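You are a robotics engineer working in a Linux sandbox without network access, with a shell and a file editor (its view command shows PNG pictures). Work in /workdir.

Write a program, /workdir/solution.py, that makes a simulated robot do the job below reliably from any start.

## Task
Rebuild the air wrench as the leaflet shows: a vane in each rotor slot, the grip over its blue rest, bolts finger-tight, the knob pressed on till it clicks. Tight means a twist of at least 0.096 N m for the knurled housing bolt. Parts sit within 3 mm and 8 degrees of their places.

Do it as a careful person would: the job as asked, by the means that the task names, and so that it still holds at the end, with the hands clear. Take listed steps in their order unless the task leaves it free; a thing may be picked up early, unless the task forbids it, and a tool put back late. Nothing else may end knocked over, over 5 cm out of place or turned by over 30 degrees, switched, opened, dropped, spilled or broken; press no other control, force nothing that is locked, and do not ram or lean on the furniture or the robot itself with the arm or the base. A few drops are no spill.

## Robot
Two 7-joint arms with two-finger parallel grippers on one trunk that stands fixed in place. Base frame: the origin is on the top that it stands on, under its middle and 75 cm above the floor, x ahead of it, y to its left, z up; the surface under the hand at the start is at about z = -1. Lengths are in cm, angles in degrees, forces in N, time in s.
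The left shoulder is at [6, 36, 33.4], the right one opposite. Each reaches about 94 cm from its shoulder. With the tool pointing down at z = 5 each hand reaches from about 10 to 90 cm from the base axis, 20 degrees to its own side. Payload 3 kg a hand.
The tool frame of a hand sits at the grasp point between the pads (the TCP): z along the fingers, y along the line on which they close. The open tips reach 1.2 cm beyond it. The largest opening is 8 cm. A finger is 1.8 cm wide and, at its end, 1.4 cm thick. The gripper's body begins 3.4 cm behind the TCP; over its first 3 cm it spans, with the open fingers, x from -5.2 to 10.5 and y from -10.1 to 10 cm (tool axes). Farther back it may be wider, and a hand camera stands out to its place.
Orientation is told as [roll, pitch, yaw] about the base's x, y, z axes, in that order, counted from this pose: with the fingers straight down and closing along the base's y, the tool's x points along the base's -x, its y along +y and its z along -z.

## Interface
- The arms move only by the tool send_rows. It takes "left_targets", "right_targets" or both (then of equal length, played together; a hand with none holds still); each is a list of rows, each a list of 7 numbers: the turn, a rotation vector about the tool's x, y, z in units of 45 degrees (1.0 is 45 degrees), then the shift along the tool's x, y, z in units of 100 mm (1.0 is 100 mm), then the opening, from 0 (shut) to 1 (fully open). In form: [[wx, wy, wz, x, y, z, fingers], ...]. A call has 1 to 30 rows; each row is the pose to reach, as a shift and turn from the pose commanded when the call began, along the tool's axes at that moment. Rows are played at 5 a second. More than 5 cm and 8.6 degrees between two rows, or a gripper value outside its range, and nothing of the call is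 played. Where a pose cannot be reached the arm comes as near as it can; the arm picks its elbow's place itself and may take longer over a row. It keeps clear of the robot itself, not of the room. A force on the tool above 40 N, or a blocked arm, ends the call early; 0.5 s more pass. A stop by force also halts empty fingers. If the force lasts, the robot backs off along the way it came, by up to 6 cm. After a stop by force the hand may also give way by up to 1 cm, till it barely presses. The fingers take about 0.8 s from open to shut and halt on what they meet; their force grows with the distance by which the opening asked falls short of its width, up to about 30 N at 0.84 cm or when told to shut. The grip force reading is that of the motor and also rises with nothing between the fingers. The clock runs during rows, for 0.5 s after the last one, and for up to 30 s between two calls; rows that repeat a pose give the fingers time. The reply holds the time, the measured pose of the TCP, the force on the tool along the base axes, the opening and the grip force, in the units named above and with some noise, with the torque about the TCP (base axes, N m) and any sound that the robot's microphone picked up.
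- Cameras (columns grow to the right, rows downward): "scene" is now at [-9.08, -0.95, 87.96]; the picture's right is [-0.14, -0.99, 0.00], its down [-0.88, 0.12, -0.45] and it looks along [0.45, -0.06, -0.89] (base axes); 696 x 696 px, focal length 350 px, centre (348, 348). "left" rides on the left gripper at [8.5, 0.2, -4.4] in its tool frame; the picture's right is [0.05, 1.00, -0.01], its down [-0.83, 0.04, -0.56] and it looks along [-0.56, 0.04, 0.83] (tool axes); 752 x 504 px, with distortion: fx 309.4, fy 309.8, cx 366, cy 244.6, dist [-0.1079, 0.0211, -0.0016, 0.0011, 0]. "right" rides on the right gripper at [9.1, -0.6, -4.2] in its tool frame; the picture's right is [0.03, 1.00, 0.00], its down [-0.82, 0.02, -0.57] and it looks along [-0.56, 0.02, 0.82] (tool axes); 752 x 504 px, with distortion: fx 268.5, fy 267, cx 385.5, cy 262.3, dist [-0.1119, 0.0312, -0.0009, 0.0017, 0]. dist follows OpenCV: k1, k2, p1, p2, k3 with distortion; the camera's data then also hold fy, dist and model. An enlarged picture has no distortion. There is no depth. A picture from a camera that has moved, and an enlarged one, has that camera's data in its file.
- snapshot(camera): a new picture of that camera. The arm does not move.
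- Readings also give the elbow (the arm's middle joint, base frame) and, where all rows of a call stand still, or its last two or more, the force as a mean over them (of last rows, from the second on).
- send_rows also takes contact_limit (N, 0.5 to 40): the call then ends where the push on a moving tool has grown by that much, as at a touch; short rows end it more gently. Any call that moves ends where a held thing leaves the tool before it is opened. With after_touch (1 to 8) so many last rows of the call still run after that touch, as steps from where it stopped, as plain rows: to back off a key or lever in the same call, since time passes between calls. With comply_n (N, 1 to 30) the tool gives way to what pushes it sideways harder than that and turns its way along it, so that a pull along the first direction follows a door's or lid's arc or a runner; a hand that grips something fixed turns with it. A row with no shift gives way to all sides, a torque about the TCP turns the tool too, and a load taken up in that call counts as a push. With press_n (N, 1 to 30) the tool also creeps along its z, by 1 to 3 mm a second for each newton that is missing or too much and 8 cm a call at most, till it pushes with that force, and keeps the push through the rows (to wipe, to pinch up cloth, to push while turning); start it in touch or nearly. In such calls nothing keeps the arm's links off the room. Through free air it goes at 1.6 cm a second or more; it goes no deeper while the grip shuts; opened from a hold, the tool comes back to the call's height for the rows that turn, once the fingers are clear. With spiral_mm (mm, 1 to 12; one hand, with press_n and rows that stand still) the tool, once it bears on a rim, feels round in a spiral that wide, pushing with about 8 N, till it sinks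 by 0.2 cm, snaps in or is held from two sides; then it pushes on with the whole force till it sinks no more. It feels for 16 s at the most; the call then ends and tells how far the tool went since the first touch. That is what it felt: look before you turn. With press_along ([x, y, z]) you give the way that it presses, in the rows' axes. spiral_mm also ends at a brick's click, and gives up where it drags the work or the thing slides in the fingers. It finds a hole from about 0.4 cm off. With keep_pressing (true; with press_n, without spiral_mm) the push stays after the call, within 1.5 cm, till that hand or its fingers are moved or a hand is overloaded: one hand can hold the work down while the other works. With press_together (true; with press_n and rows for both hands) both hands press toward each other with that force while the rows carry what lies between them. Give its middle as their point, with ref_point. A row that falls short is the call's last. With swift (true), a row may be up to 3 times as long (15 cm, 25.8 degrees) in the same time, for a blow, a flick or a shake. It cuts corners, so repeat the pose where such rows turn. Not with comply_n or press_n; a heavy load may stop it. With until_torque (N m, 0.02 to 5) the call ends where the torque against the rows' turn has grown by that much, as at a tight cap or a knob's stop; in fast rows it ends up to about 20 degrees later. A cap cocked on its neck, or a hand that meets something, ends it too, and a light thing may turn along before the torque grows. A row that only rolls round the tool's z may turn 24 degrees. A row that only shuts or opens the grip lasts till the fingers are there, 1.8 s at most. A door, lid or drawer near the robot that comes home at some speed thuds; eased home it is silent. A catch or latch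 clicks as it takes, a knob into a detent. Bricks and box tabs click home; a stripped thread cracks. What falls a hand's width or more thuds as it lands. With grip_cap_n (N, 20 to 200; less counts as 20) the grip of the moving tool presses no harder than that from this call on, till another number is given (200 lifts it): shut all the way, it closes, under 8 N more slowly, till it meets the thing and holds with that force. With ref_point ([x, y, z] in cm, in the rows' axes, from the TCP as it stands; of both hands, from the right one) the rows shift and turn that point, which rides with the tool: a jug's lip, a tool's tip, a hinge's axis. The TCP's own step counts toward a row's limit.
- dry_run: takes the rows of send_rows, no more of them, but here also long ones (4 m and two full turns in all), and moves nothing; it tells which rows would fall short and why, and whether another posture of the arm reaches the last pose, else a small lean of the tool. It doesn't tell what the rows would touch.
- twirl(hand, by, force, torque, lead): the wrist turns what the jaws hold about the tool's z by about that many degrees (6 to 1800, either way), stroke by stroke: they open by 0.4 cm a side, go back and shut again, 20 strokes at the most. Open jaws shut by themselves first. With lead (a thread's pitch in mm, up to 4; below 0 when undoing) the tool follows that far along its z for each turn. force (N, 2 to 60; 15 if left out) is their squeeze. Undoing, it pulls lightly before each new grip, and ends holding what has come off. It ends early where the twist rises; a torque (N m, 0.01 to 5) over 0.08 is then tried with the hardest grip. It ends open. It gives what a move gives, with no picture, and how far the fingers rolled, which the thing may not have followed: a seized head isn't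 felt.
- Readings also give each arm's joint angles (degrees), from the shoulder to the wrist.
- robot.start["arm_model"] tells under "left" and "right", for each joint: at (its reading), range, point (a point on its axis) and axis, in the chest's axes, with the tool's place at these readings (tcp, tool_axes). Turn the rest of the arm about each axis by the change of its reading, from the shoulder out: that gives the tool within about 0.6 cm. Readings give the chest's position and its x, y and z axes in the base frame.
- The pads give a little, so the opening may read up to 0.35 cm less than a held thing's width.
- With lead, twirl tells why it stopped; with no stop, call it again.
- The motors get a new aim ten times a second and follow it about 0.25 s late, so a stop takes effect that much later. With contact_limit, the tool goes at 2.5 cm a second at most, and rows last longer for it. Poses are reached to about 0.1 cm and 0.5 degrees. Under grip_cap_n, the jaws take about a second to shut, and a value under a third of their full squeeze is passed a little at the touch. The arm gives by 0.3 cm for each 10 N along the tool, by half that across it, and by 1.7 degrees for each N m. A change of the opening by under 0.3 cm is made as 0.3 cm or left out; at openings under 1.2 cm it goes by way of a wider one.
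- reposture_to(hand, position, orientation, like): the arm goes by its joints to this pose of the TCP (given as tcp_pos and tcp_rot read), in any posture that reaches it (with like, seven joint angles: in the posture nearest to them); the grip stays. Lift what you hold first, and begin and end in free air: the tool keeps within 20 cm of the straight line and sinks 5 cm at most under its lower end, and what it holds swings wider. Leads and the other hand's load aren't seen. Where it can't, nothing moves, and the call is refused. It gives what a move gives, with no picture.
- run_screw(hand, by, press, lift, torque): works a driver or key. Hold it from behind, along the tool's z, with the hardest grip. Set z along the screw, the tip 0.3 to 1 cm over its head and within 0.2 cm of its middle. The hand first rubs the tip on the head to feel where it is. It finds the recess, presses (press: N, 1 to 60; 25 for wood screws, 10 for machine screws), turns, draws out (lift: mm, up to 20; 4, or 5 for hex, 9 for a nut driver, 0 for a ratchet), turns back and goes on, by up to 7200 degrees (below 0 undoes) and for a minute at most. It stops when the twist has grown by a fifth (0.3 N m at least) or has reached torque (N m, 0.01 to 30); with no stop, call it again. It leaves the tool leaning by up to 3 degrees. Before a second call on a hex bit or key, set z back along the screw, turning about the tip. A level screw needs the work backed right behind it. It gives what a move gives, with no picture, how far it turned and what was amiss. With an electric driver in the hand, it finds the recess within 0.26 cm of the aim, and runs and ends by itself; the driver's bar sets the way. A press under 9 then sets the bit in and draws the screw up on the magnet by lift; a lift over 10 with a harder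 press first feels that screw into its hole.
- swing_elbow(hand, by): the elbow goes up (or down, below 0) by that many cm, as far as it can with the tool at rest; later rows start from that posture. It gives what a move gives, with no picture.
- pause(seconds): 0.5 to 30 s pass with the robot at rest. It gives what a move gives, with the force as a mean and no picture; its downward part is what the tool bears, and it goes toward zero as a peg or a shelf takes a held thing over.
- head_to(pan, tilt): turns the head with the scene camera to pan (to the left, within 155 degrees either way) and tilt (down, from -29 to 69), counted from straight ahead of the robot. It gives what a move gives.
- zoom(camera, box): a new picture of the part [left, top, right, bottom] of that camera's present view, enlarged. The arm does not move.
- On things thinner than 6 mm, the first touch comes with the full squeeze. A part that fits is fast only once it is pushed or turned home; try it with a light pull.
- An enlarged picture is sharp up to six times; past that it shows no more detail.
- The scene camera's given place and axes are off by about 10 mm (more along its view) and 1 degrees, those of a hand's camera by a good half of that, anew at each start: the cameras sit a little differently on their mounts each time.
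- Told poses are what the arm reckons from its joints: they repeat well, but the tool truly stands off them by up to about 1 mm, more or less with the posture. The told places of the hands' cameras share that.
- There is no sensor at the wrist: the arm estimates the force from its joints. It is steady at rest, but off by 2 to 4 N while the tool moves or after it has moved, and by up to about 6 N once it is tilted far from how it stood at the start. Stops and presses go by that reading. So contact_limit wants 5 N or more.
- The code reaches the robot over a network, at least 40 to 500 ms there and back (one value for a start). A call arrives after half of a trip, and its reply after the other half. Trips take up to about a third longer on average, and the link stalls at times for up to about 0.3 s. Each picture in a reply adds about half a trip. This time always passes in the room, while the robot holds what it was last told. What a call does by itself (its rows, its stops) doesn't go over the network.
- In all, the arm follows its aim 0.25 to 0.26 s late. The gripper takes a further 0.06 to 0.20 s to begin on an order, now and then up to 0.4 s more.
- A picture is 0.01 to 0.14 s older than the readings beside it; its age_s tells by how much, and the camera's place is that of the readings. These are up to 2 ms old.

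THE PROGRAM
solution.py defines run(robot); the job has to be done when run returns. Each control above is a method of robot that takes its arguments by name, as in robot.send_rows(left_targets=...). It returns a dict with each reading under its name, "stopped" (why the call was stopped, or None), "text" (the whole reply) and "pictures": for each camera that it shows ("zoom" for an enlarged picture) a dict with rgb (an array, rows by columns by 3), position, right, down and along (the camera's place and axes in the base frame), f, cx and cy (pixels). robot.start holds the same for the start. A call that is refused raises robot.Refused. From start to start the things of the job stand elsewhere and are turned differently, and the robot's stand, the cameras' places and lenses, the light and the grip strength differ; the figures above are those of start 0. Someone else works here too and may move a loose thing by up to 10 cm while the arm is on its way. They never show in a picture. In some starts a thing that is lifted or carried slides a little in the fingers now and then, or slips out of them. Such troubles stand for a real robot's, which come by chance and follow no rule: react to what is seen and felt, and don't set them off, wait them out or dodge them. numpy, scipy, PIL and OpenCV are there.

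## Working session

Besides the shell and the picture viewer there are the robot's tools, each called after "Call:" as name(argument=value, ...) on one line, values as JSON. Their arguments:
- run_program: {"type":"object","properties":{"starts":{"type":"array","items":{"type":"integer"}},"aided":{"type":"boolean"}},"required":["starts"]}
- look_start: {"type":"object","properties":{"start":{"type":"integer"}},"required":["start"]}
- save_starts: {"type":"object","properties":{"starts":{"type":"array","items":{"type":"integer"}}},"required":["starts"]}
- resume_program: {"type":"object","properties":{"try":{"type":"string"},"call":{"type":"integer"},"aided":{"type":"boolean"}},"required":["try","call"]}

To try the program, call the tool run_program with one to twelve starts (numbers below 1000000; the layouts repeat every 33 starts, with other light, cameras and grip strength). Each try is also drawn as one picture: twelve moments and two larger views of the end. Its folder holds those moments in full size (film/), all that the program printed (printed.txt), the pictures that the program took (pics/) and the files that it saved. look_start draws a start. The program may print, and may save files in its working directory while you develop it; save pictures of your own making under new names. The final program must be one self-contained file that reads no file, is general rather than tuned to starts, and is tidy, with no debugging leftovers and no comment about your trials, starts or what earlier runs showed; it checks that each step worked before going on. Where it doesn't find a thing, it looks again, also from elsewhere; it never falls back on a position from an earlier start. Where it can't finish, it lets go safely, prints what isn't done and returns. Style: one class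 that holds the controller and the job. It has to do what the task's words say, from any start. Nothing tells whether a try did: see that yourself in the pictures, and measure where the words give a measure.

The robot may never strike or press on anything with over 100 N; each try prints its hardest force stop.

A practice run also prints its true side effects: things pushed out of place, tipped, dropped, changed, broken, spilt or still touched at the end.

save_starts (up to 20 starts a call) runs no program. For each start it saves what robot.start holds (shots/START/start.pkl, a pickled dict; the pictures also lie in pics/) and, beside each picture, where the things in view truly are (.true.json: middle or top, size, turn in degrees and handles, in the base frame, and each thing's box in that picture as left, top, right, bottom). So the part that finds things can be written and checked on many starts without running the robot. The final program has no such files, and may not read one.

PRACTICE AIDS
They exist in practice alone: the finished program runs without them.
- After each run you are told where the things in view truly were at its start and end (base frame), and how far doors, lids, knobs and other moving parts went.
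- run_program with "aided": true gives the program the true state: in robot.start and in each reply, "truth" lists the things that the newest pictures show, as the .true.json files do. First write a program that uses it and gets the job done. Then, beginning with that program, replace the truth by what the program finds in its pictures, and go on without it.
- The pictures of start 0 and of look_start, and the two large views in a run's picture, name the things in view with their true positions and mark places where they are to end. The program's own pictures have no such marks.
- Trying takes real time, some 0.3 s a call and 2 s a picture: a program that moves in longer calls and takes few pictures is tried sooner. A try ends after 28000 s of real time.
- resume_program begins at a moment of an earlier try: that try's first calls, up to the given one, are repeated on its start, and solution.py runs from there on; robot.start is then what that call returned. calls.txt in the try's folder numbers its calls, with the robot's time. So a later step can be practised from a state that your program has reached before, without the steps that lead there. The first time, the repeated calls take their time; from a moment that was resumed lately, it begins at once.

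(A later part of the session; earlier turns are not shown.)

```bash
cd /workdir; cat src/c_vision.py
```

```text
# ---------------------------------------------------------------- pictures
# A view stands at told.pose @ mount.pose: where the robot says, mended by the calibration.

def make_view(rgb, f, centre, told, mount):
    pixels = rgb[::5, ::5].reshape(-1, 3) + 6.0
    grey = np.median(pixels[np.argsort(np.ptp(pixels, axis=1) / pixels.max(1))[:len(pixels) * 2 // 3]], 0)
    return Record(rgb=rgb, tone=20 * np.sqrt(rgb.astype(np.float32) + 8), f=f, centre=np.array(centre),
                  told=Record(pose=told), mount=mount, grey=grey)


def camera_pose(picture):
    T = pose(*picture['position'])
    T[:3, :3] = Rotation.from_matrix(np.array([picture[k] for k in ('right', 'down', 'along')]).T).as_matrix()
    return T


def eye_of(view):
    return view.told.pose @ view.mount.pose


def project(view, points):
    q = apply(inv(eye_of(view)), points)
    return view.f * q[..., :2] / np.maximum(q[..., 2:], 0.1) + view.centre


def on_plane(view, pixels, z):
    C = eye_of(view)
    rays = np.c_[(pixels - view.centre) / view.f, np.ones(len(pixels))] @ C[:3, :3].T
    return C[:3, 3] + rays * (z - C[2, 3]) / rays[:, 2:]


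def sample(image, pixels, how=cv2.INTER_LINEAR):
    return cv2.remap(image, pixels.astype(np.float32), None, how)


def stitch(tiles, f):
    """Joins pictures taken from one pose. Only what none of them shows is quite black."""
    spans = np.array([(np.array([[0, 0], t.rgb.shape[1::-1]]) - t.centre) / t.f for t in tiles]) * f
    centre = -spans.min((0, 1))
    size = tuple(int(n) - 2 for n in spans.max((0, 1)) + centre)
    total, weight = np.zeros((*size[::-1], 3), np.float32), np.full(size[::-1], 1e-12, np.float32)
    for t in tiles:
        warp = np.c_[np.eye(2) * f / t.f, centre - t.centre * f / t.f]
        fade = np.outer(*(np.bartlett(n + 2)[1:-1] for n in t.rgb.shape[:2])).astype(np.float32)
        total += cv2.warpAffine(np.maximum(t.rgb, 1) * fade[..., None], warp, size)
        weight += cv2.warpAffine(fade, warp, size)
    total /= weight[..., None]
    rgb = cv2.convertScaleAbs(total)
    return make_view(rgb, f, centre, tiles[0].told.pose, tiles[0].mount)


def is_colour(rgb, grey, name):
    """Which pixels have the named colour, judged against the grey of the bench."""
    if name == 'not_red':
        return ~is_colour(rgb, grey, 'red')
    hue, saturation, value = cv2.split(cv2.cvtColor((rgb + np.float32(6)) / np.float32(grey), cv2.COLOR_RGB2HSV))
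    if name in ('dim', 'dark', 'black'):
        return (value < dict(dim=0.93, dark=0.72, black=0.5)[name]) & (saturation < 0.4)
    if name == 'steel':
        return saturation < 0.3
    usual, spread, least = dict(red=(7, 23, 0.27), orange=(22, 24, 0.42), yellow=(43, 21, 0.27), wood=(38, 30, 0.17),
                                teal=(186, 22, 0.27), blue=(214, 22, 0.27))[name]
    return (abs(wrap(hue - usual)) < spread) & (saturation > least)


def coloured(view, points, name):
    return is_colour(sample(view.rgb, project(view, points)[None]), view.grey, name).mean()


def colour_share(views, kind, T):
    return float(np.mean([coloured(view, apply(T, points), name) for view in views for name, points in kind.colours.items()] or 1))


def edge_profiles(view, P, directions, reach, by_colour):
    """Looks across each model edge and rates the picture's edges that lie within reach of it."""
    C = eye_of(view)
    uv = project(view, P)
    inside = ((uv > 4) & (uv < np.array(view.rgb.shape[1::-1]) - 5)).all(1)
    if inside.sum() < 3:
        return None
    P, uv = P[inside], uv[inside]
    scale = view.f / ((P - C[:3, 3]) @ C[:3, 2])
    along = (project(view, P + 0.01 * directions[inside]) - uv) / 0.01
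    length = np.minimum(norm(along, axis=1) / scale, 1)
    along = unit(along)
    across = along[:, ::-1] * (-1, 1)
    span = max(reach * scale.mean(), 2.0)
    step = max(0.25, span / 60)
    offsets = np.arange(-span - 7, span + 7, step)
    pixels = uv[:, None] + across[:, None] * offsets[:, None]
    strips = np.array([sample(view.tone, pixels + k * along[:, None], cv2.INTER_CUBIC) for k in range(-2, 3)])
    if by_colour:
        grey = unit(np.sqrt(view.grey))
        strips = 0.7 * (strips - (strips @ grey)[..., None] * grey)
    sharp, soft = (norm(gaussian_filter1d(strips.mean(0), blur / step, axis=1, order=1, mode='nearest'), axis=2) / step
                   for blur in (0.9, 3))
    slope = 1.6 * np.maximum(sharp - soft, 0)
    askew = norm(gaussian_filter1d(strips[3:].sum(0) - strips[:2].sum(0), 0.9 / step, axis=1), axis=2) / 6
    rating = slope ** 2 / (slope ** 2 + 12 * askew ** 2 + 9)
    rating[:, 1:-1] *= (sharp[:, 1:-1] > sharp[:, :-2]) & (sharp[:, 1:-1] >= sharp[:, 2:])
    rating[:, abs(offsets) > span + 3] = 0
    best = np.argsort(-rating, axis=1)[:, :8]
    pull = np.c_[across, -(across * (uv - view.centre)).sum(1) / view.f] * scale[:, None] @ C[:3, :3].T
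    return Record(points=P, pull=pull, offsets=offsets[best], rating=np.take_along_axis(rating, best, 1),
                  length=length, span=np.full(len(P), span))


def loose(owner, shift, turn, about=None):
    """Lets fit() move a pose by about this much, along and about the axes of a given frame."""
    spread = np.r_[np.broadcast_to(shift, 3), np.broadcast_to(turn, 3)] + 1e-5
    return Record(owner=owner, spread=spread, frame=np.eye(4) if about is None else inv(owner.pose) @ about)


def fit(views, parts, freedoms, reach, hiders=()):
    """Moves the freed poses until the parts' edges lie on the pictures' edges.

    Leaves with each part its support: the share of its edges that is borne out, in all and by each picture.
    """
    stiffness = np.concatenate([f.spread for f in freedoms]) ** -2.0
    moved = np.zeros(len(stiffness))
    edges = {}
    for span in [*np.geomspace(reach, 0.03, max(2, int(np.log2(reach / 0.03)) + 1)), 0.03]:
        strips, rows, owners = [], [], []
        for part in parts:
            part.support, part.supports = 0.0, np.zeros(len(views))
        for number, view in enumerate(views):
            C = eye_of(view)
            for index, part in enumerate(parts):
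                if (id(view), index) not in edges or any(f.owner is part for f in freedoms):
                    others = [h for h in hiders if h is not part]
                    edges[id(view), index] = seen_edges(part.kind.shape, part.pose, C[:3, 3], others)
                P, directions = edges[id(view), index]
                bare = P[:, 2] > part.buried
                strip = edge_profiles(view, P[bare], directions[bare], max(span, part.kind.roughness),
                                      by_colour=part.kind is VANE and span > 0.11)
                if strip is None:
                    continue
                J = np.zeros((len(strip.points), len(stiffness)))
                for k, f in enumerate(freedoms):
                    if any(f.owner is o for o in (part, view.told, view.mount)):
                        W = (C if f.owner is view.mount else f.owner.pose) @ f.frame
                        lever = np.radians(np.cross(strip.points - W[:3, 3], strip.pull))
                        sign = 1 if f.owner is part else -1
                        J[:, 6 * k:6 * k + 6] = sign * np.c_[strip.pull @ W[:3, :3], lever @ W[:3, :3]]
                strips.append(strip)
                rows.append(J)
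                owners.append(np.full(len(J), index * len(views) + number))
        if not strips:
            return
        J, owners = np.vstack(rows), np.concatenate(owners)
        offsets, rating, length, spans = (np.concatenate([getattr(s, k) for s in strips])
                                          for k in ('offsets', 'rating', 'length', 'span'))
        step = np.zeros(len(stiffness))
        for narrowing in np.geomspace(0.7, 0.17, 20):
            width = np.maximum(spans * narrowing, 0.8)
            gaps = offsets - (J @ step)[:, None]
            odds = rating * np.exp(-0.5 * (gaps / width[:, None]) ** 2)
            total = odds.sum(1)
            weight = length * total / (total + 0.3) / (1 + width ** 2)
            gaps = (odds * gaps).sum(1) / (total + 1e-9)
            step += np.linalg.solve(J.T @ (J * weight[:, None]) + np.diag(stiffness),
                                    J.T @ (weight * gaps) - stiffness * (moved + step))
        moved += step
        for f, s in zip(freedoms, step.reshape(-1, 6)):
            f.owner.pose = f.owner.pose @ f.frame @ twist(s[:3], s[3:]) @ inv(f.frame)
        borne, shown = (np.bincount(owners, w, len(parts) * len(views)).reshape(len(parts), -1)
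                        for w in (length * odds.max(1), length))
        for part, some, all_ in zip(parts, borne, shown):
            part.support, part.supports = some.sum() / (all_.sum() + 3), some / (all_ + 3)


def best_fit(views, part, starts, freedom, hiders):
    """Fits a part from several starts, and from more of them the less the pictures bear it out."""
    best = 0.0, part.pose
    for count, part.pose in enumerate(starts):
        fit(views, [part], [freedom], 0.4, hiders)
        best = max(best, (part.support + 0.05 * (count == 0), part.pose), key=lambda b: b[0])
        if count >= 4 and best[0] > 0.5 - 0.003 * count:
            break
    part.pose = best[1]
    fit(views, [part], [freedom], 0.1, hiders)
    if part.kind in KEYED and lean_of(part.pose) < 45:
        best = part.support, part.pose
        find_turn(views, part)
        fit(views, [part], [freedom], 0.1, hiders)
        part.support, part.pose = max(best, (part.support - 0.005, part.pose), key=lambda b: b[0])


def find_turn(views, part):
    """Turns a round part about its axis to where its holes or slots show, and notes how clearly they do."""
    P, directions = seen_edges(part.kind.shape, np.eye(4), np.array([0, 0, 60.0]))
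    telling = abs((unit(P * (1, 1, 0)) * directions).sum(1)) > 0.3
    telling &= P[:, 2] > P[telling, 2].max() - 0.05
    turns = np.array([part.pose @ pose(yaw=a) for a in np.arange(-part.kind.period / 2, part.kind.period / 2, 0.5)])
    P, Q = apply(turns, P[telling]), apply(turns, P[telling] + 0.01 * directions[telling])
    scores = []
    for view in views:
        uv = project(view, P)
        across = unit(project(view, Q) - uv)[..., ::-1] * (-1, 1)
        across *= max(1.0, 0.04 * view.f / norm(eye_of(view)[:3, 3] - part.pose[:3, 3]))
        tone = cv2.GaussianBlur(view.tone, (0, 0), 1)
        contrast = norm(sample(tone, uv + across) - sample(tone, uv - across), axis=2)
        scores.append((contrast / (contrast + 15)).mean(1))
    best = np.argmax(sum(scores))
    part.pose, part.clarity = turns[best], max(score[best] for score in scores)


def edge_rays(view, mask, z, cell):
    """The rays to the edges within a mask, and the planes through the eye in which those edges lie."""
    C = eye_of(view)
    zoom = min(1.0, 1.3 * (C[2, 3] - z) / view.f / cell)
    tone = cv2.GaussianBlur(cv2.resize(view.tone, None, fx=zoom, fy=zoom, interpolation=cv2.INTER_AREA), (0, 0), 0.7)
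    gx, gy = (cv2.Scharr(tone, cv2.CV_32F, *order).astype(np.int16) for order in ((1, 0), (0, 1)))
    mask = cv2.resize(mask.astype(np.uint8), tone.shape[1::-1], interpolation=cv2.INTER_NEAREST)
    v, u = np.nonzero(cv2.Canny(gx, gy, 90, 170, L2gradient=True) * mask)
    channel = np.hypot(gx[v, u], gy[v, u]).argmax(1)
    across = unit(np.c_[gx[v, u, channel], gy[v, u, channel]].astype(float))
    xy = ((np.c_[u, v] + 0.5) / zoom - 0.5 - view.centre) / view.f
    planes = (unit(np.c_[across, -(across * xy).sum(1)]) @ C[:3, :3].T).astype(np.float32)
    rays = np.c_[xy, np.ones(len(xy))] @ C[:3, :3].T
    return Record(eye=C[:3, 3], planes=planes, slopes=rays[:, :2] / np.minimum(rays[:, 2:], -0.2))


def vote(views, masks, kind, poses, cell, buried, play):
    """Lets the edges within the masks vote for where over the bench each of the poses may be.

    With much play in height, each picture votes by itself, and the height is where the pictures agree.
    """
    z, margin = poses[0][2, 3], norm(kind.shape.edges[:, :3], axis=1).max() + 1
    sights = [edge_rays(view, mask, z, cell) for view, mask in zip(views, masks)]
    ground = np.vstack([s.eye[:2] + s.slopes * (z - s.eye[2]) for s in sights])
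    if len(ground) < 10:
        return []
    corner, centre = ground.min(0) - margin, np.median(ground, 0)
    size = ((ground.max(0) + margin - corner) / cell).astype(int)

    def tally(sight, T):
        eye = sight.eye - (*centre, 0)
        P, directions = seen_edges(kind.shape, T, eye, every=1 + len(kind.shape.edges) // 300)
        P, directions = P[P[:, 2] > buried], directions[P[:, 2] > buried]
        slant = norm(np.cross(directions, unit(eye - P)), axis=1)
        i, j = np.nonzero(abs(sight.planes @ (directions / slant[:, None]).T.astype(np.float32)) < 0.16)
        cells = ((sight.eye[:2] + sight.slopes[i] * (P[j, 2:] - sight.eye[2]) - P[j, :2] - corner) / cell).astype(int)
        on_grid = ((cells >= 0) & (cells < size)).all(1)
        votes = np.bincount(np.ravel_multi_index(cells[on_grid].T, size), slant[j[on_grid]] / slant.sum(), size.prod())
        return cv2.GaussianBlur(votes.reshape(size).astype(np.float32), (5, 5), 0.8)

    def peaks(votes):
        for _ in range(min(3 + 250 // len(poses), 60)):
            _, score, _, (b, a) = cv2.minMaxLoc(votes)
            yield score, corner + cell * np.array([a + 0.5, b + 0.5])
            cv2.circle(votes, (b, a), int(0.8 / cell), 0, -1)

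    def votes_for(places, level, eye, votes):
        spots = eye[:2] + (places - eye)[:, :2] * (eye[2] - level) / (eye[2] - places[:, 2:])
        return votes[tuple(np.clip((spots - corner) / cell, 0, size - 1).astype(int).T)]

    found = []
    for T in poses:
        x, y, level = apply(T, (0, 0, kind.height / 2))
        T = pose(-x, -y) @ T
        tallies = [tally(sight, T) for sight in sights]
        if play < 1 or len(views) == 1:
            found += [(score, pose(*spot) @ T) for score, spot in peaks(sum(tallies))]
            continue
        for sight, votes in zip(sights, tallies):
            for _, spot in peaks(votes.copy()):
                ray = sight.eye - (*spot, level)
                places = (*spot, level) + np.outer(np.arange(-play, play, cell / 2), ray / ray[2])
                scores = np.prod([votes_for(places, level, s.eye, v) for s, v in zip(sights, tallies)], 0)
                found.append((scores.max(), pose(*places[scores.argmax()] - (0, 0, level)) @ T))
    return sorted(found, key=lambda f: -f[0])


def make_part(kind, T):
    return Record(kind=kind, pose=T, buried=-np.inf, support=0.0, score=0.0, clarity=1.0)


def middle(part):
    return apply(part.pose, (0, 0, part.kind.height / 2))


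def skin(part):
    return apply(part.pose, part.kind.shape.skin)


def overlap(part, others):
    """The share of a part's edges that would lie within other things."""
    points = apply(part.pose, part.kind.shape.edges[::3, :3]) + (0, 0, 0.25)
    return sum(p.kind.shape.has(apply(inv(p.pose), points)).mean() for p in others if p is not part and norm(middle(p) - middle(part)) < 16)


def surroundings(part):
    """Points around what shows of a part."""
    points = apply(part.pose, part.kind.shape.edges[:, :3])
    return (thinned(points[points[:, 2] > part.buried], 0.5)[:, None] + ring(1.2, 0)).reshape(-1, 3)


def settle(views, part, reach, play, hiders):
    """Fits a part that rests on the bench or on something else. With much play in height, it may also lean any way."""
    lean = 10 if play >= 1 and len(views) > 1 else 6 if part.kind is HOUSING else 3 if part.kind in THIN or lean_of(part.pose) > 3 else 0.5
    frame = pose(*middle(part))
    spread = (1, 1, max(play, 0.2 * (part.kind is HOUSING))), (lean, lean, 10)
    fit(views, [part], [loose(part, *spread, frame)], reach, hiders)
    if part.kind is HOUSING:
        turn = max((0, 120, 240), key=lambda a: colour_share(views, HOUSING, part.pose @ pose(yaw=a)) + 0.1 * (a == 0))
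        part.pose = part.pose @ pose(yaw=turn)
    if part.kind in KEYED:
        if abs(part.pose[2, 2]) > 0.7:
            find_turn(views, part)
        else:
            fit(views, [part], [loose(part, 0.05, (0.5, 0.5, 20))], 0.4, hiders)
        fit(views, [part], [loose(part, *spread, frame)], 0.15, hiders)


def all_turns(kind, rests, bench):
    poses = []
    for rest in rests:
        if 45 < lean_of(rest) < 135:
            yaws = range(0, 360, 4 if kind in THIN else 6)
        elif kind in (FRONT, REAR, CYLINDER):
            yaws = range(0, 360, 45 if kind is CYLINDER else 360)
        else:
            yaws = range(0, kind.period or 1, 12 if kind in (VANE, ROTOR) else 2 if kind in (RACK, BLOCK) else 6)
        poses += [pose(z=bench, yaw=a) @ rest for a in yaws]
    return poses


def tumbles(kind, height):
    """Poses that point every way, with their middle at that height."""
    step, poses = 9 if kind in THIN else 15, []
    spins = range(0, kind.period, 20 if kind is not VANE else 30) if kind in (VANE, ROTOR, COVER, HOUSING) else (0,)
    for lean in range(0, 91 if kind.reversible else 181, step):
        for yaw in np.linspace(0, 360, int(360 / step * np.sin(np.radians(lean))) + 1, endpoint=False):
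            poses += [pose(z=height, yaw=yaw, pitch=lean) @ pose(z=-kind.height / 2, yaw=spin) for spin in spins]
    return poses


def search(views, masks, kind, poses, cell, tries, buried=-np.inf, play=0.05, likelihood=lambda part: 1, hiders=()):
    """The likeliest places of a kind of part within the masks, the best first."""
    seeds, found = [], []
    votes = [(score * likelihood(make_part(kind, T)), T) for score, T in vote(views, masks, kind, poses, cell, buried, play)[:1500]]
    for score, T in sorted(votes, key=lambda v: -v[0]):
        if any(norm(T[:3, 3] - S[:3, 3]) < 0.6 and norm(T[:3, 2] - S[:3, 2]) < 0.3
               and (kind not in (NOSE, HOUSING, VANE) or norm(T[:3, 0] - S[:3, 0]) < 0.3) for S in seeds):
            continue
        if score and colour_share(views, kind, T) > 0.3:
            seeds.append(T)
        if len(seeds) == tries:
            break
    for T in seeds:
        part = make_part(kind, T)
        part.buried = buried
        settle(views, part, max(2 * cell, 0.25, 0.4 * (play >= 1)), play, hiders)
        part.score = part.supports.prod() ** (1 / len(views)) * colour_share(views, kind, part.pose) * likelihood(part)
        found.append(part)
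    distinct = []
    for part in sorted(found, key=lambda p: -p.score):
        if all(norm(middle(part) - middle(other)) > 1.5 for other in distinct):
            distinct.append(part)
    return distinct


def patch(view, points):
    """The part of a picture that the hull of the points covers."""
    mask = np.zeros(view.rgb.shape[:2], np.uint8)
    ahead = points[apply(inv(eye_of(view)), points)[:, 2] > 3]
    if len(ahead):
        cv2.fillConvexPoly(mask, cv2.convexHull(np.clip(project(view, ahead), -3e4, 3e4).astype(np.int32)), 1)
    return mask > 0


def outline(view, points, margin=0.25):
    """The part of a picture that a close swarm of points covers."""
    mask = np.zeros(view.rgb.shape[:2], np.uint8)
    u, v = np.clip(project(view, points), 0, np.array(mask.shape[::-1]) - 1).T
    mask[v.astype(int), u.astype(int)] = 1
    return grow(mask, margin * view.f / norm(eye_of(view)[:3, 3] - points.mean(0))) > 0


def grow(image, radius):
    size = 2 * int(round(radius)) + 1
    return cv2.dilate(image, cv2.getStructuringElement(cv2.MORPH_ELLIPSE, (size, size)))


def zones_of(kind, views, masks, bench):
    """The masks, cut down to the colour that a kind of part has."""
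    for name in {'red', 'orange', 'wood'} & set(kind.colours):
        masks = [mask & (grow(is_colour(view.rgb, view.grey, name).astype(np.uint8), 0.4 * view.f / (eye_of(view)[2, 3] - bench)) > 0)
                 for view, mask in zip(views, masks)]
    return masks


def find_parts(views, masks, wanted, bench, holder=None):
    """Finds the wanted kinds on the bench or in a holder, the plainest first, so that their edges cannot mislead later on."""
    found = []
    cell = max(0.08, 2 * (eye_of(views[0])[2, 3] - bench) / views[0].f)
    for kind in (BLOCK, RACK, HOUSING, COVER, CYLINDER, FRONT, REAR, BEARING, KNOB, ROTOR, VANE, BOLT, PIN):
        count = sum(k is kind for k in wanted)
        for rests in (kind.rests[:1], [] if holder else kind.rests[1:]):
            if not count or not rests:
                continue
            poses, buried = all_turns(kind, rests, bench), bench + holder.kind.height + 0.1 if holder else -np.inf
            if kind is VANE and holder:
                poses = [raised(T, 0.55) for T in poses if abs(wrap(yaw_of(T) - yaw_of(holder.pose), 180)) > 75]
            tries = 3 * count + (8 if rests[0] is kind.rests[0] else 24)
            for part in search(views, zones_of(kind, views, masks, bench), kind, poses, cell, tries, buried)[:count]:
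                if part.score > (0.24 if len(views) > 1 else 0.29):
                    found.append(part)
                    masks = [mask & ~outline(view, skin(part)) for view, mask in zip(views, masks)]
                    count -= 1
    return found


def end_contrast(views, part):
    """How plainly a thin part stops at both its ends, as a mere edge of something bigger would not."""
    steps, contrasts = np.array([0.35, 0.5, 0.65]), []
    for end in (0, part.kind.height):
        sides = np.array([apply(part.pose, lattice((-0.1, 0.1), (-0.1, 0.1), end + way * steps)) for way in (-1, 1)])
        tones = np.array([sample(view.tone, project(view, sides)) for view in views])
        in_picture = tones.max(3).min((1, 2)) > 57
        contrasts.append((norm(tones[:, 0] - tones[:, 1], axis=2).mean(1) * in_picture).mean())
    return min(contrasts)


def flank_contrast(views, vane):
    """How much redder a vane is than what lies on either side of it, as a mere strip of wood would not be."""
    spine, gains = apply(vane.pose, lattice(0, 0, np.linspace(0.4, 3.9, 12))), []
    for view in views:
        aside = 0.8 * unit(np.cross(vane.pose[:3, 2], eye_of(view)[:3, 3] - middle(vane)))
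        rgb = (sample(view.rgb, project(view, np.array([spine - aside, spine, spine + aside]))) + 6.0) / view.grey
        left, own, right = np.median(rgb[..., 0] / rgb.sum(2), 1)
        gains.append(own - max(left, right))
    return np.mean(gains)


def plainness(views, part):
    ends = end_contrast(views, part) / 40 if part.kind in THIN else 1
    return np.clip(min(ends, flank_contrast(views, part) / 0.08 if part.kind is VANE else 1), 0, 1)


def find_stray(views, masks, kind, bench, likelihood):
    """Finds a part that may lie on the bench, lean on something or lie on top of it."""
    zones, found = zones_of(kind, views, masks, bench), []
    on_top = [T for level in np.arange(1.2, 16, 1.8) for T in all_turns(kind, kind.rests, bench + level)]
    anyhow = [(poses, 1.3) for poses in (tumbles(kind, bench + 1.3), on_top, tumbles(kind, bench + 3.7))] * (len(views) > 1)
    for poses, play in [(all_turns(kind, [rest], bench), 0.05) for rest in kind.rests] + anyhow:
        found += search(views, zones, kind, poses, 0.12, 14, play=play, likelihood=lambda part: likelihood(part) * plainness(views, part))
        if any(part.score > 0.55 for part in found):
            break
    return sorted(found, key=lambda part: -part.score)[:1]


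def odd_spots(view, mask, bench, before=None):
    """Places on the bench where the mask holds the most sharp edges, or the most that an earlier picture lacks."""
    now, then = (norm(cv2.GaussianBlur(v.tone, (0, 0), 1) - cv2.GaussianBlur(v.tone, (0, 0), 3), axis=2) for v in (view, before or view))
    if before:
        corners = [project(v, lattice((0, 70), (-50, 50), bench + 2)).astype(np.float32) for v in (before, view)]
        now -= grow(cv2.warpPerspective(then, cv2.getPerspectiveTransform(*corners), now.shape[::-1]), 3)
    busy, pixels = cv2.GaussianBlur(np.clip(now - 8, 0, 10) * mask, (0, 0), 20), []
    for _ in range(4):
        pixels.append(cv2.minMaxLoc(busy)[3])
        cv2.circle(busy, pixels[-1], 100, 0, -1)
    return list(on_plane(view, np.array(pixels), bench))


def find_leaflet(view, bench):
    """The corners of the standing leaflet, from the long bright edge on which it stands."""
    x, y = np.meshgrid(np.arange(-16, 14, 0.2), np.arange(-55, 55, 0.25), indexing='ij')
    light = cv2.GaussianBlur(view.tone.mean(2), (0, 0), 1.5)
    best = 0, None
    for yaw in np.arange(-30, 30, 0.4):
        T = pose(54, 0, bench, yaw)
        flat = sample(light, project(view, apply(T, np.stack([x, y, 0 * x], -1))))
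        rise = np.minimum(flat[3:-1], flat[4:]) - flat[:-4]
        rise = np.where(rise > 14, np.minimum(rise, 60), -250)
        total = np.cumsum(rise, 1)
        run = total - np.minimum.accumulate(total, 1)
        row, end = np.unravel_index(run.argmax(), run.shape)
        start = total[row, :end + 1].argmin()
        if 30 < y[0, end] - y[0, start] < 55 and run[row, end] > best[0]:
            width = y[0, end] - y[0, start]
            best = run[row, end], apply(T, [(x[row, 0] + back * width, side, up * width)
                                            for back, up in ((-0.008, 0), (0.23, 0.65), (0.475, 0))
                                            for side in (y[0, start] - 0.5, y[0, end] + 0.5)])
    return best[1]


def find_wood(view, mask, bench):
    """Points that cover the wooden things: as high over each spot as their outline allows."""
    wood = cv2.morphologyEx((is_colour(cv2.blur(view.rgb, (3, 3)), view.grey, 'wood') & mask).astype(np.uint8),
                            cv2.MORPH_OPEN, np.ones((3, 3)))
    wood = cv2.morphologyEx(wood, cv2.MORPH_CLOSE, np.ones((21, 21)))
    wood = cv2.morphologyEx(wood, cv2.MORPH_OPEN, np.ones((17, 17)))
    grid = np.stack(np.meshgrid(np.arange(0, 70, 0.15), np.arange(-60, 60, 0.15), bench), -1)[:, :, 0]
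    levels = np.linspace(0.7, 3.1, 5)
    filled = np.cumprod([sample(wood, project(view, grid + (0, 0, z))) for z in levels], 0).sum(0).astype(int)
    return grid[filled > 0] + np.outer(levels[np.minimum(filled[filled > 0], 4)], (0, 0, 1))
```

```bash
cd /workdir; cat src/d_robot.py
```

```text
# ---------------------------------------------------------------- the robot at work

ORDER = [BEARING, PIN, FRONT, ROTOR, CYLINDER, *[VANE] * 6, REAR, BEARING, HOUSING, COVER, *[BOLT] * 3, KNOB]
TOUCH, DRAG = 7, 4
GIVE, OUTWARD_GIVE = 0.04, 0.014
WIGGLES = 4, 4, 10, 17, 24
BOLT_LEAD, BOLT_TWISTS = 0.8, (0.16, 0.13)
PARKING = (20, 20, -12, 20, 65, -12, 20) * 2


class Mechanic:
    def __init__(self, robot):
        self.robot = robot
        self.reading = robot.start
        self.hands = []
        for name, side in (('right', -1), ('left', 1)):
            hand = Record(name=name, side=side, shoulder=np.array([6, 36 * side, 33.4]), gap=8.0, load=None, post=None,
                          lens=robot.start['pictures'][name], mount=Record(pose=np.eye(4)))
            hand.aim = self.measured(hand)
            hand.bracket = inv(hand.aim) @ camera_pose(hand.lens)
            self.hands.append(hand)
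        self.bench = -0.5
        self.leaflet = self.nose = self.wood = self.lookout = self.first_view = self.at_seat = None
        self.spare, self.placed, self.lost, self.refuted, self.tight = [], [], [], [], []
        self.holders, self.tried_ways, self.tried_posts, self.tried_starts, self.tried_drags = [], [], [], [], []
        self.clicked, self.balked, self.parking = False, False, PARKING[0]

    # ------------------------------------------------------------ moving

    def other(self, hand):
        return self.hands[hand is self.hands[0]]

    def measured(self, hand):
        roll, pitch, yaw = self.reading[hand.name + '_tcp_rot']
        return pose(*self.reading[hand.name + '_tcp_pos'], yaw, pitch, roll)

    def rows(self, hand, poses):
        steps = inv(hand.aim) @ np.array(poses)
        turns = turn_of(steps)
        for before, turn in zip(turns, turns[1:]):
            if norm(turn - before) > 180:
                turn -= 360 * unit(turn)
        rows = np.c_[turns * TOOL_AXES / 45, steps[:, :3, 3] * TOOL_AXES / 10, [hand.gap / 8] * len(steps)]
        return {hand.name + '_targets': rows.tolist()}

    def send(self, hand, poses, **options):
        self.reading = self.robot.send_rows(**self.rows(hand, poses), **options)
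        hand.aim = self.measured(hand) if self.reading['stopped'] else poses[-1]
        hand.post = None
        self.clicked |= any(sound in str(self.reading.get('heard')) for sound in ('snap', 'click'))

    def move(self, hand, *goals, pace=4.0, gap=None, **options):
        """Goes through the goals in straight lines, `pace` cm a row. Tells whether it went unstopped."""
        hand.gap = hand.gap if gap is None else min(gap, 8.0)
        poses, at = [], hand.aim
        for goal in goals:
            step = inv(at) @ goal
            count = int(max(norm(step[:3, 3]) / pace, norm(turn_of(step)) / min(8, 4 * pace))) + 1
            poses += [between(at, goal, (k + 1) / count) for k in range(count)]
            at = goal
        poses.append(at)
        for chunk in np.array_split(poses, len(poses) // 21 + 1):
            self.send(hand, chunk, **options)
            now = self.measured(hand)
            lag = inv(hand.aim) @ now
            if self.reading['stopped'] or 'leant on' in self.reading['text'] or norm(lag[:3, 3]) > 0.8 or norm(turn_of(lag)) > 3:
                hand.aim = now
                return False
        hand.aim = between(hand.aim, now, 0.5 if norm(lag[:3, 3]) < 0.2 else 1)
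        return True

    def steady(self, hand, goal, tip):
        """Brings the hand to the goal so that a point that it carries is exactly in place.

        The arm leaves out very small steps, so it is sent a little away and back.
        """
        self.move(hand, goal, pace=1)
        for allowed in np.linspace(0.025, 0.06, 8):
            if miss(self.measured(hand), goal, tip) < allowed:
                break
            self.move(hand, pose(0.2, 0.2, 0.3) @ goal @ pose(yaw=0.8, pitch=0.8, roll=0.8), goal)

    def push(self, hand, goal, force, step=0.2, wiggles=(), beyond=0.0):
        """Feels its way down to the goal, or that far beyond it, with that force at most. Tells how far above the goal it ends.

        The arm is springy, so its lag tells the force. Under load it also gives outward, which the aim makes up for.
        Where it is held up, it goes round in a small circle at each of the loads in `wiggles`.
        """
        start, inward, circles = hand.aim, unit(hand.shoulder[:2] - goal[:2, 3]), 0
        depth, sunk, gone = start[2, 3] - goal[2, 3], 0.0, 0.0
        idle = self.reading[hand.name + '_ft_force'][2]
        while gone < depth + beyond - 0.06:
            load = max((sunk - gone) / GIVE - 1, self.reading[hand.name + '_ft_force'][2] - idle - 5, 0)
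            if circles < len(wiggles) and load > wiggles[circles] and gone < depth - 0.2:
                aim, centre, radius = hand.aim, pose(*hand.aim[:3, 3]), 0.2 if circles else 0.12
                circling = [centre @ pose(*polar(radius, 90 * k), yaw=1.5 * (-1) ** k) @ inv(centre) @ aim for k in range(9)]
                self.send(hand, [*np.repeat(circling, 2, 0), aim, aim])
                circles += 1
            elif load < force - 1:
                sunk += np.clip(min(depth + beyond - gone, (force - load) * GIVE + 0.1), 0.1,
                                step if load < 8 and gone < depth - 1 else min(step, 0.16))
                aim = pose(*inward * load * OUTWARD_GIVE) @ between(start, goal, min(gone + step, depth) / depth)
                aim[2, 3] = start[2, 3] - sunk
                self.send(hand, [aim, aim])
            else:
                break
            gone = start[2, 3] - self.measured(hand)[2, 3]
            if self.reading['stopped']:
                return depth - gone
            if self.reading.get('heard'):
                break
        if sunk - gone > 0.12:
            self.send(hand, [between(start, goal, gone / depth)] * 2)
        return depth - gone

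    def known(self):
        return [self.nose, *self.holders, *self.placed, *self.spare] if self.nose else []

    def relief(self, without=(), coming=()):
        """The heights of all that stands on the bench, widened by each of the margins."""
        heights = np.full(MAP_SIZE, self.bench + (11 if self.wood is None else 0), np.float32)
        x, y = np.indices(MAP_SIZE) * MAP_CELL + MAP_CORNER[:, None, None]
        from_arm = np.hypot(np.maximum(x - 6, 0), abs(y) - 36)
        heights[from_arm < 10.3] = 16
        heights[(x > 73) | (from_arm < 6.5) | ((x < 6) & (abs(y) < 5.5))] = WALL
        heights[(x < 16) & (abs(abs(y) - 36) < 10) & (heights < 0.2)] = 0.2
        if self.leaflet is not None:
            foot, other_foot = self.leaflet[:2]
            along = unit(other_foot - foot)
            side = (x - foot[0]) * along[0] + (y - foot[1]) * along[1]
            back = (x - foot[0]) * along[1] - (y - foot[1]) * along[0]
            under, depth = (side > 0.6) & (side < norm(other_foot - foot) - 0.6), norm(self.leaflet[4] - foot)
            heights[under] = np.maximum(heights[under], self.bench + 2.8 * np.minimum(back, depth - back)[under])
        if self.wood is not None:
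            stamp(heights, self.wood)
        for part in [*self.known(), *coming]:
            if all(part is not gone for gone in without):
                stamp(heights, skin(part))
        heights = cv2.morphologyEx(heights, cv2.MORPH_CLOSE, np.ones((3, 3)))
        return [grow(heights, margin / MAP_CELL) for margin in MARGINS]

    def routes(self, hand, start, goal, relief, load=None):
        """Lists of waypoints that go up, over or round all that is in the way, and down; the best first."""
        ends = []
        for H in (start, goal):
            x, y = H[:2, 3] - hand.shoulder[:2]
            about = wrist_state(hand, H)[2] + (H is hand.aim) * hand.side * (self.reading[hand.name + '_joint angles'][6] + 45) / 2
            ends.append([np.hypot(x, y), np.degrees(np.arctan2(y, x)), about + wrap(yaw_of(H) - about),
                         *turn_of(H @ pose(yaw=-yaw_of(H)))])
        bulk = [finger_points(1, 4.5, 8), PALM_POINTS]
        if load:
            bulk.append(apply(load.pose, load.part.kind.shape.skin))
        bulk, share = thinned(np.vstack(bulk), 1.1), np.linspace(0, 1, 41)
        things = np.where(relief[-1] < WALL, relief[-1], self.bench)
        radius, bearing = np.linspace(*ends, len(share)).T[:2]
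        round_base = hand.shoulder[:2] + np.transpose(polar(radius, bearing))
        stride = 4 if norm(goal[:2, 3] - start[:2, 3]) + abs(ends[1][2] - ends[0][2]) / 5 > 40 else 8
        routes = []
        for turning in (share, 2 * share, 2 * share - 1, 3 * share - 1):
            arc = np.array([twist((0, 0, 0), lean) @ pose(yaw=yaw) for _, _, yaw, *lean
                            in ends[0] + np.outer(np.clip(turning, 0, 1), np.subtract(ends[1], ends[0]))])
            for bulge in ((0, 0), (10, 0), (20, 0), (-10, 0), (0, -8 * hand.side), (0, 8 * hand.side)):
                arc[:, :2, 3], arc[:, 2, 3] = round_base + np.outer(np.sin(np.pi * share), bulge), 0
                walled = shortfall(relief[-1], arc, bulk) > WALL / 2
                needed = shortfall(things, arc, bulk) + (1.5 + load.sag if load else 2.5)
                needed = np.maximum(needed, 10 + arm_shortfall(things, hand, raised(arc, 10)))
                needed[[0, -1]] = np.maximum(needed[[0, -1]], (start[2, 3], goal[2, 3]))
                needed = maximum_filter1d(needed, 2 * stride - 1)
                arc[:, 2, 3] = np.minimum(np.maximum.accumulate(needed), np.maximum.accumulate(needed[::-1])[::-1])
                cost = (norm(np.diff(arc[:, :3, 3], axis=0), axis=1).sum() / 10 + arc[:, 2, 3].mean() / 5 + 3 * walled.sum()
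                        + np.minimum(strain(hand, arc), 60).mean() + abs(turning - share).max() / 3)
                routes.append((cost, [*arc[::stride].copy(), goal]))
        return [waypoints for _, waypoints in sorted(routes, key=lambda route: route[0])]

    def in_reach(self, hand, poses):
        return 'every row is in reach' in self.robot.dry_run(**self.rows(hand, poses))['text']

    def travel(self, hand, goal, gap=None):
        """Takes a hand to a free goal by a way that the arm can follow, slowly where it sinks among things. Tells whether it got there."""
        load = hand.load
        relief = self.relief([load and load.part])
        if max(shortfall(relief[0], goal, PALM_POINTS), arm_shortfall(relief[0], hand, goal, 1)) > 0:
            return False
        for *waypoints, _ in self.routes(hand, hand.aim, goal, relief, load)[:3]:
            if self.in_reach(hand, [*waypoints, goal]):
                if gap not in (None, hand.gap):
                    self.move(hand, waypoints[0])
                among = max(waypoints[-1][2, 3] - goal[2, 3] - (1 if load else 2), 0)
                arrived = self.move(hand, waypoints[0], *waypoints, waypoints[-1], raised(goal, among), gap=gap, pace=3.5 if load else 4.5)
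                arrived = arrived and (not among or self.move(hand, goal, pace=0.7))
                if load:
                    self.check_grip(hand)
                return arrived
        return False

    def park(self, hand, unwind=False):
        """Takes a hand out of the way of the other one. To unwind is to take an easy posture there."""
        goal = pose(*hand.shoulder[:2] + polar(47, self.parking * hand.side), 40, (self.parking - 20) * hand.side)
        if not ((hand.post == 'parked' and not unwind) or self.travel(hand, goal, gap=None if hand.load else 8)) or unwind:
            self.move(hand, raised(hand.aim, max(0, 36 - hand.aim[2, 3])))
            self.reading = self.robot.reposture_to(hand=hand.name, position=goal[:3, 3].tolist(), orientation=[0, 0, float(yaw_of(goal))],
                                                   like=[-self.parking, -10, 0, 120, 0, 65, -20])
            hand.aim = self.measured(hand)
        hand.post = 'parked'

    # ------------------------------------------------------------ looking

    def photo(self, hand, points):
        """An enlarged picture from a hand's camera that takes in the points."""
        lens = hand.lens
        q = apply(inv(self.measured(hand) @ hand.bracket @ hand.mount.pose), points)
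        rays = np.clip(q[:, :2] / np.maximum(q[:, 2:], 0.5), -1.2, 1.2)
        r2 = (rays ** 2).sum(1, keepdims=True)
        k1, k2 = lens.get('dist', (0, 0))[:2]
        uv = lens['f'] * rays * (1 + k1 * r2 + k2 * r2 ** 2) + (lens['cx'], lens['cy'])
        full = np.array(lens['rgb'].shape[1::-1])
        uv = np.clip(uv, 0, full)
        size = full * np.clip(1.1 * (np.ptp(uv, axis=0) / full).max(), 1 / 6, 0.8)
        corner = np.clip((uv.min(0) + uv.max(0) - size) / 2, 0, full - size)
        picture = self.robot.zoom(camera=hand.name, box=[int(c) for c in (*corner, *corner + size)])['pictures']['zoom']
        scale = min(1.0, 55 * q[:, 2].mean() / picture['f'])
        rgb = cv2.resize(picture['rgb'], None, fx=scale, fy=scale, interpolation=cv2.INTER_AREA)
        centre = scale * picture['cx'] - 0.5, scale * picture['cy'] - 0.5
        return make_view(rgb, scale * picture['f'], centre, camera_pose(picture), hand.mount)

    def overview(self):
        """A sharp picture of the whole bench, from a hand held high over its middle."""
        for hand in self.hands:
            self.park(hand)
        if not self.travel(self.lookout, self.viewpoint(self.lookout, (43, 0, 0), 0, 74, 72)):
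            raise LookupError('the hand did not get up over the bench')
        tiles = [self.photo(self.lookout, lattice((x - 10, x + 10), (y - 17, y + 17), 0))
                 for x in range(7, 62, 18) for y in range(-51, 52, 34)]
        self.park(self.lookout)
        return stitch(tiles, 1100)

    def viewpoint(self, hand, point, yaw, slope, distance, tilt=None):
        """The pose from which a hand's camera looks down at a point, along that yaw and slope."""
        H = pose(yaw=yaw, pitch=slope - 56 if tilt is None else tilt)
        H[:3, 3] = point - distance * pose(yaw=yaw, pitch=slope)[:3, 0] - H[:3, :3] @ hand.bracket[:3, 3]
        return H

    def go_to_first(self, hand, poses):
        """Takes an empty hand to the first of the poses that is free and in reach."""
        relief = self.relief()
        return any(np.isfinite(strain(hand, H)) and max(hand_shortfalls(relief, H, 8)[-1], arm_shortfall(relief[0], hand, H)) < 0
                   and self.travel(hand, H, gap=8) for H in poses)

    def watch(self, hand):
        """Posts a hand beside the wrench, to show from the side what the other one does."""
        if hand.post != 'watching':
            centre = apply(self.nose.pose, (0, 0, 5))
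            posts = [self.viewpoint(hand, centre, -yaw * hand.side, 19, distance, tilt=-24)
                     for yaw in (110, 100, 120, 90, 130, 80) for distance in (42, 50, 58)]
            if not self.go_to_first(hand, posts):
                self.park(hand, unwind=True)
                self.go_to_first(hand, posts)
            hand.post = 'watching'

    def calibrate(self, hand):
        """Finds how a camera truly sits on its hand, by looking at the nose from several sides."""
        nose, views, sightings = self.nose, [], []
        easy_yaw = wrist_state(hand, nose.pose)[2]
        rim = np.vstack([ring(4.5, 0), ring(4.5, -1)])
        for yaw, slope, distance in ((0, 56, 30), (-100, 56, 19), (-55, 82, 22), (0, 36, 22), (55, 82, 27), (105, 56, 19),
                                     (70, 40, 26), (-30, 70, 19), (-70, 42, 26)):
            if len(views) == 6:
                break
            if not self.go_to_first(hand, [self.viewpoint(hand, nose.pose[:3, 3], easy_yaw + yaw + turn, slope, distance)
                                           for turn in (0, 20, -20)]):
                continue
            around = apply(nose.pose, rim * (1.25 if views else 2.2))
            view = self.photo(hand, around)
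            turns = [nose.pose @ pose(yaw=a) for a in (-3, 0, 3)]
            found = search([view], [patch(view, around)], NOSE, turns, 0.15, 2, play=1.5)
            if found:
                fit([view], found[:1], [loose(found[0], 1, 2)], 0.3)
            if found and found[0].support > 0.35:
                views.append(view)
                sightings.append(found[0].pose)
                nose.pose = pose(*np.mean(sightings, 0)[:3, 3], yaw_of(sightings[0]))
        if len(views) < 4:
            raise LookupError('the nose could not be seen well enough')
        pixels = [project(view, apply(T, rim)) for view, T in zip(views, sightings)]
        rough = nose.pose

        def misses(x):
            hand.mount.pose, nose.pose = twist(x[:3], x[3:6]), rough @ pose(*x[6:])
            return np.concatenate([project(view, apply(nose.pose, rim)) - uv for view, uv in zip(views, pixels)]).ravel()
        misses(least_squares(misses, np.zeros(10), loss='soft_l1', f_scale=2).x)
        fit(views, [nose], [loose(hand.mount, 0.5, 1), loose(nose, 0.5, (0, 0, 1)),
                            *(loose(view.told, 0.02, 0.02) for view in views)], 0.15)
        self.bench = nose.pose[2, 3] - NOSE_HEIGHT

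    def open_bench(self, view, fixtures_from=-np.inf):
        """The part of a picture that shows nothing known. The fixtures and the wrench count only from that height up."""
        mask = cv2.erode((view.rgb.max(2) > 0).astype(np.uint8), np.ones((9, 9))) > 0
        v, u = 4 * np.indices(np.array(mask.shape) // 4) + 2
        x, y, _ = on_plane(view, np.c_[u.ravel(), v.ravel()], self.bench).T.reshape(3, *u.shape)
        mast = (x < 6) & (abs(y) < 5.5)
        mask &= cv2.resize(((x > -3) & (x < 75) & (abs(y) < 70) & ~mast).astype(np.uint8), mask.shape[::-1]) > 0
        for side in (-1, 1):
            mask &= ~patch(view, lattice(np.linspace(-4, 16.1, 9), side * np.linspace(25.8, 46.2, 9), (self.bench, 0)))
        if self.leaflet is not None:
            mask &= ~patch(view, np.linspace(self.leaflet[:, None], self.leaflet, 20).reshape(-1, 3))
        for part in self.known():
            points = skin(part)
            points = points[(points[:, 2] > self.bench + fixtures_from) | any(part is p for p in self.spare)]
            if len(points):
                mask &= ~outline(view, points)
        return mask

    def get_to_know_the_bench(self):
        self.lookout = self.other(self.lookout)
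        self.nose, self.wood, self.spare, self.holders = None, None, [], []
        for hand in self.hands:
            self.move(hand, raised(hand.aim, max(0, 36 - hand.aim[2, 3])))
        view = self.first_view = self.overview()
        self.leaflet = find_leaflet(view, self.bench)
        found = search([view], [self.open_bench(view)], NOSE, all_turns(NOSE, NOSE.rests, self.bench), 0.15, 9,
                       play=0.9, likelihood=lambda part: colour_share([view], NOSE, part.pose))
        if not found or found[0].score < 0.25:
            raise LookupError('the nose was not found')
        self.nose = make_part(NOSE, pose(*found[0].pose[:2, 3], self.bench + NOSE_HEIGHT, yaw_of(found[0].pose)))
        for hand in self.hands:
            self.calibrate(hand)
            self.park(hand)
        self.leaflet = find_leaflet(view, self.bench)
        self.take_stock(view)
        if len(self.holders) < 2:
            raise LookupError('a wooden holder was not found')
        for holder in self.holders:
            holder.pose = pose(*holder.pose[:2, 3], self.bench, yaw_of(holder.pose))
            self.scan_holder(holder)
        self.look_for(self.missing())

    def missing(self):
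        wanted = ORDER[len(self.placed):]
        for part in self.spare:
            wanted.remove(part.kind)
        return wanted

    def take_stock(self, view):
        """Finds from above the bigger parts that are still to go in. Returns the spots of those that are doubtful."""
        known = [part for part in self.spare if part.kind not in THIN]
        self.spare = [part for part in self.spare if part.kind in THIN]
        self.holders = self.holders or find_parts([view], [self.open_bench(view)], [RACK, BLOCK], self.bench)
        found = find_parts([view], [self.open_bench(view, 1)], [k for k in self.missing() if k not in THIN], self.bench)
        for part in found:
            if NOSE.shape.has(apply(inv(self.nose.pose), [(*middle(part)[:2], self.bench + 0.4)]))[0]:
                lifted = on_plane(view, project(view, middle(part)[None]), middle(part)[2] + 0.8)[0]
                part.pose = pose(*lifted - middle(part)) @ part.pose
            refuted = any(part.kind is p.kind and norm(middle(part) - middle(p)) < 1.5 for p in self.refuted)
            part.score *= not refuted and overlap(part, self.known() + found) < 0.08
            part.score *= 0.75 if has_fallen(part) and part.kind is not ROTOR else 1
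        self.spare += [part for part in found if part.score > 0.33]
        for part in known:
            if part.kind in self.missing() and all(norm(middle(part) - middle(other)) > 2.5 for other in self.spare):
                self.spare.append(part)
        self.wood = find_wood(view, self.open_bench(view), self.bench)
        return [middle(part) for part in found if part.score <= 0.33 and part.kind in self.missing()]

    def two_views(self, rooms, points):
        """Pictures from two new sides that show most of the points. Each room is a set of corner points to take in."""
        heights = self.relief()[0]
        posts = [(hand, self.viewpoint(hand, np.mean(rooms, (0, 1)), yaw, slope, 25))
                 for hand in self.hands for yaw in range(10, 360, 20) for slope in (56, 42, 68)[:2 + (len(rooms) == 1)]]
        posts.sort(key=lambda post: strain(*post) + self.trespass(*post) + 2 * sum(alike(post[1], H) for H in self.tried_posts)
                   + 12 * hidden(heights, (post[1] @ post[0].bracket)[:3, 3], points))
        views, sights = [], []
        for least, (hand, H) in ((least, post) for least in (0.75, 0.3) for post in posts):
            if len(views) < 2 and all(abs(H[:3, 1] @ sight) > least for sight in sights) and np.isfinite(strain(hand, H)):
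                self.park(self.other(hand))
                if self.go_to_first(hand, [H]):
                    views.append(stitch([self.photo(hand, room) for room in rooms], 1200 if len(rooms) > 1 else 800))
                    sights.append(pose(yaw=yaw_of(H))[:3, 0])
                    self.tried_posts.append(H)
        return views

    def scan_holder(self, holder):
        """Finds the thin parts that stand in a holder."""
        kinds, side, top = ([VANE], 1.5, 5.5) if holder.kind is RACK else ([BOLT, PIN], 3, 10.5)
        rooms = [apply(holder.pose, lattice((x - 5, x + 5), (-side, side), (2.5, top))) for x in (-8, 0, 8)]
        views = self.two_views(rooms, apply(holder.pose, lattice(range(-10, 11), 0, 4)))
        if views:
            masks = [self.open_bench(view, 3.2) for view in views]
            self.spare += find_parts(views, masks, [k for k in self.missing() if k in kinds], self.bench, holder)

    def scan_spot(self, spot, kinds):
        """Finds missing parts around a spot, however they lie."""
        centre, heights, known = np.array([*spot[:2], self.bench]), self.relief()[1], self.known()

        def likelihood(part):
            points, core = apply(part.pose, part.kind.shape.skin[::1 + len(part.kind.shape.skin) // 1500]), middle(part)
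            floating, sunk = (points[:, 2] - heights[map_cells(points)]).min() > 0.6, points[:, 2].min() < self.bench - 0.6
            twin = any(p.kind is part.kind and norm(middle(p) - core) < 1 for p in known)
            if floating or sunk or twin or overlap(part, known) > 0.35:
                return 0
            return 0.7 ** sum(p.kind is part.kind and abs(p.pose - part.pose)[:, 2:].max() < 0.5 for p in self.refuted)

        views = self.two_views([centre + lattice((-7, 7), (-7, 7), (0, 3))], centre + lattice(range(-2, 3), range(-2, 3), 1))
        for kind in {k.name: k for k in self.missing() if k in kinds}.values() if views else ():
            found = find_stray(views, [self.open_bench(view, np.inf) for view in views], kind, self.bench, likelihood)
            self.spare += [self.not_sunk(part) for part in found if part.score > 0.32]

    def not_sunk(self, part):
        part.pose = raised(part.pose, max(self.bench - 0.05 - skin(part)[:, 2].min(), 0) * (part.kind is not HOUSING))
        return part

    def look_for(self, kinds, all_over=False):
        """Searches for missing parts: from above, where things have changed, where they were, behind the arms, then all over."""
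        def lacking():
            return [kind for kind in self.missing() if kind in kinds]

        if not lacking():
            return
        view = self.overview()
        spots = self.take_stock(view)
        last = [middle(part) for part in self.lost if part.kind in kinds][-1:]
        if last:
            changes = odd_spots(view, self.open_bench(view, 1), self.bench, self.first_view)
            spots += changes[:1] + last + changes[1:3] + list(last + ring(6, 0)[::16])
        spots += [(x, y * side) for x, y in ((21, 42), (10, 52)) for side in (-1, 1)]
        spots += odd_spots(view, self.open_bench(view), self.bench)
        if all_over:
            spots += sorted(lattice(np.arange(8, 66, 11), np.arange(-55, 56, 11), 0), key=lambda s: norm(s - [*last, (35, 0, 0)][0]))
        for number, spot in enumerate(spots):
            for holder in self.holders if number % 8 == 0 else ():
                if any(kind in THIN and (kind is VANE) == (holder.kind is RACK) for kind in lacking()):
                    self.scan_holder(holder)
            if lacking():
                self.scan_spot(spot, kinds)
        self.wood = find_wood(view, self.open_bench(view), self.bench)
        if all_over and lacking():
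            raise RuntimeError(f'a {kinds[0].name} cannot be found')

    def trespass(self, hand, H):
        """Grows as a hand goes past the wrench into the other arm's room."""
        return np.maximum((self.nose.pose[1, 3] - H[..., 1, 3]) * hand.side, 0) / 20
```

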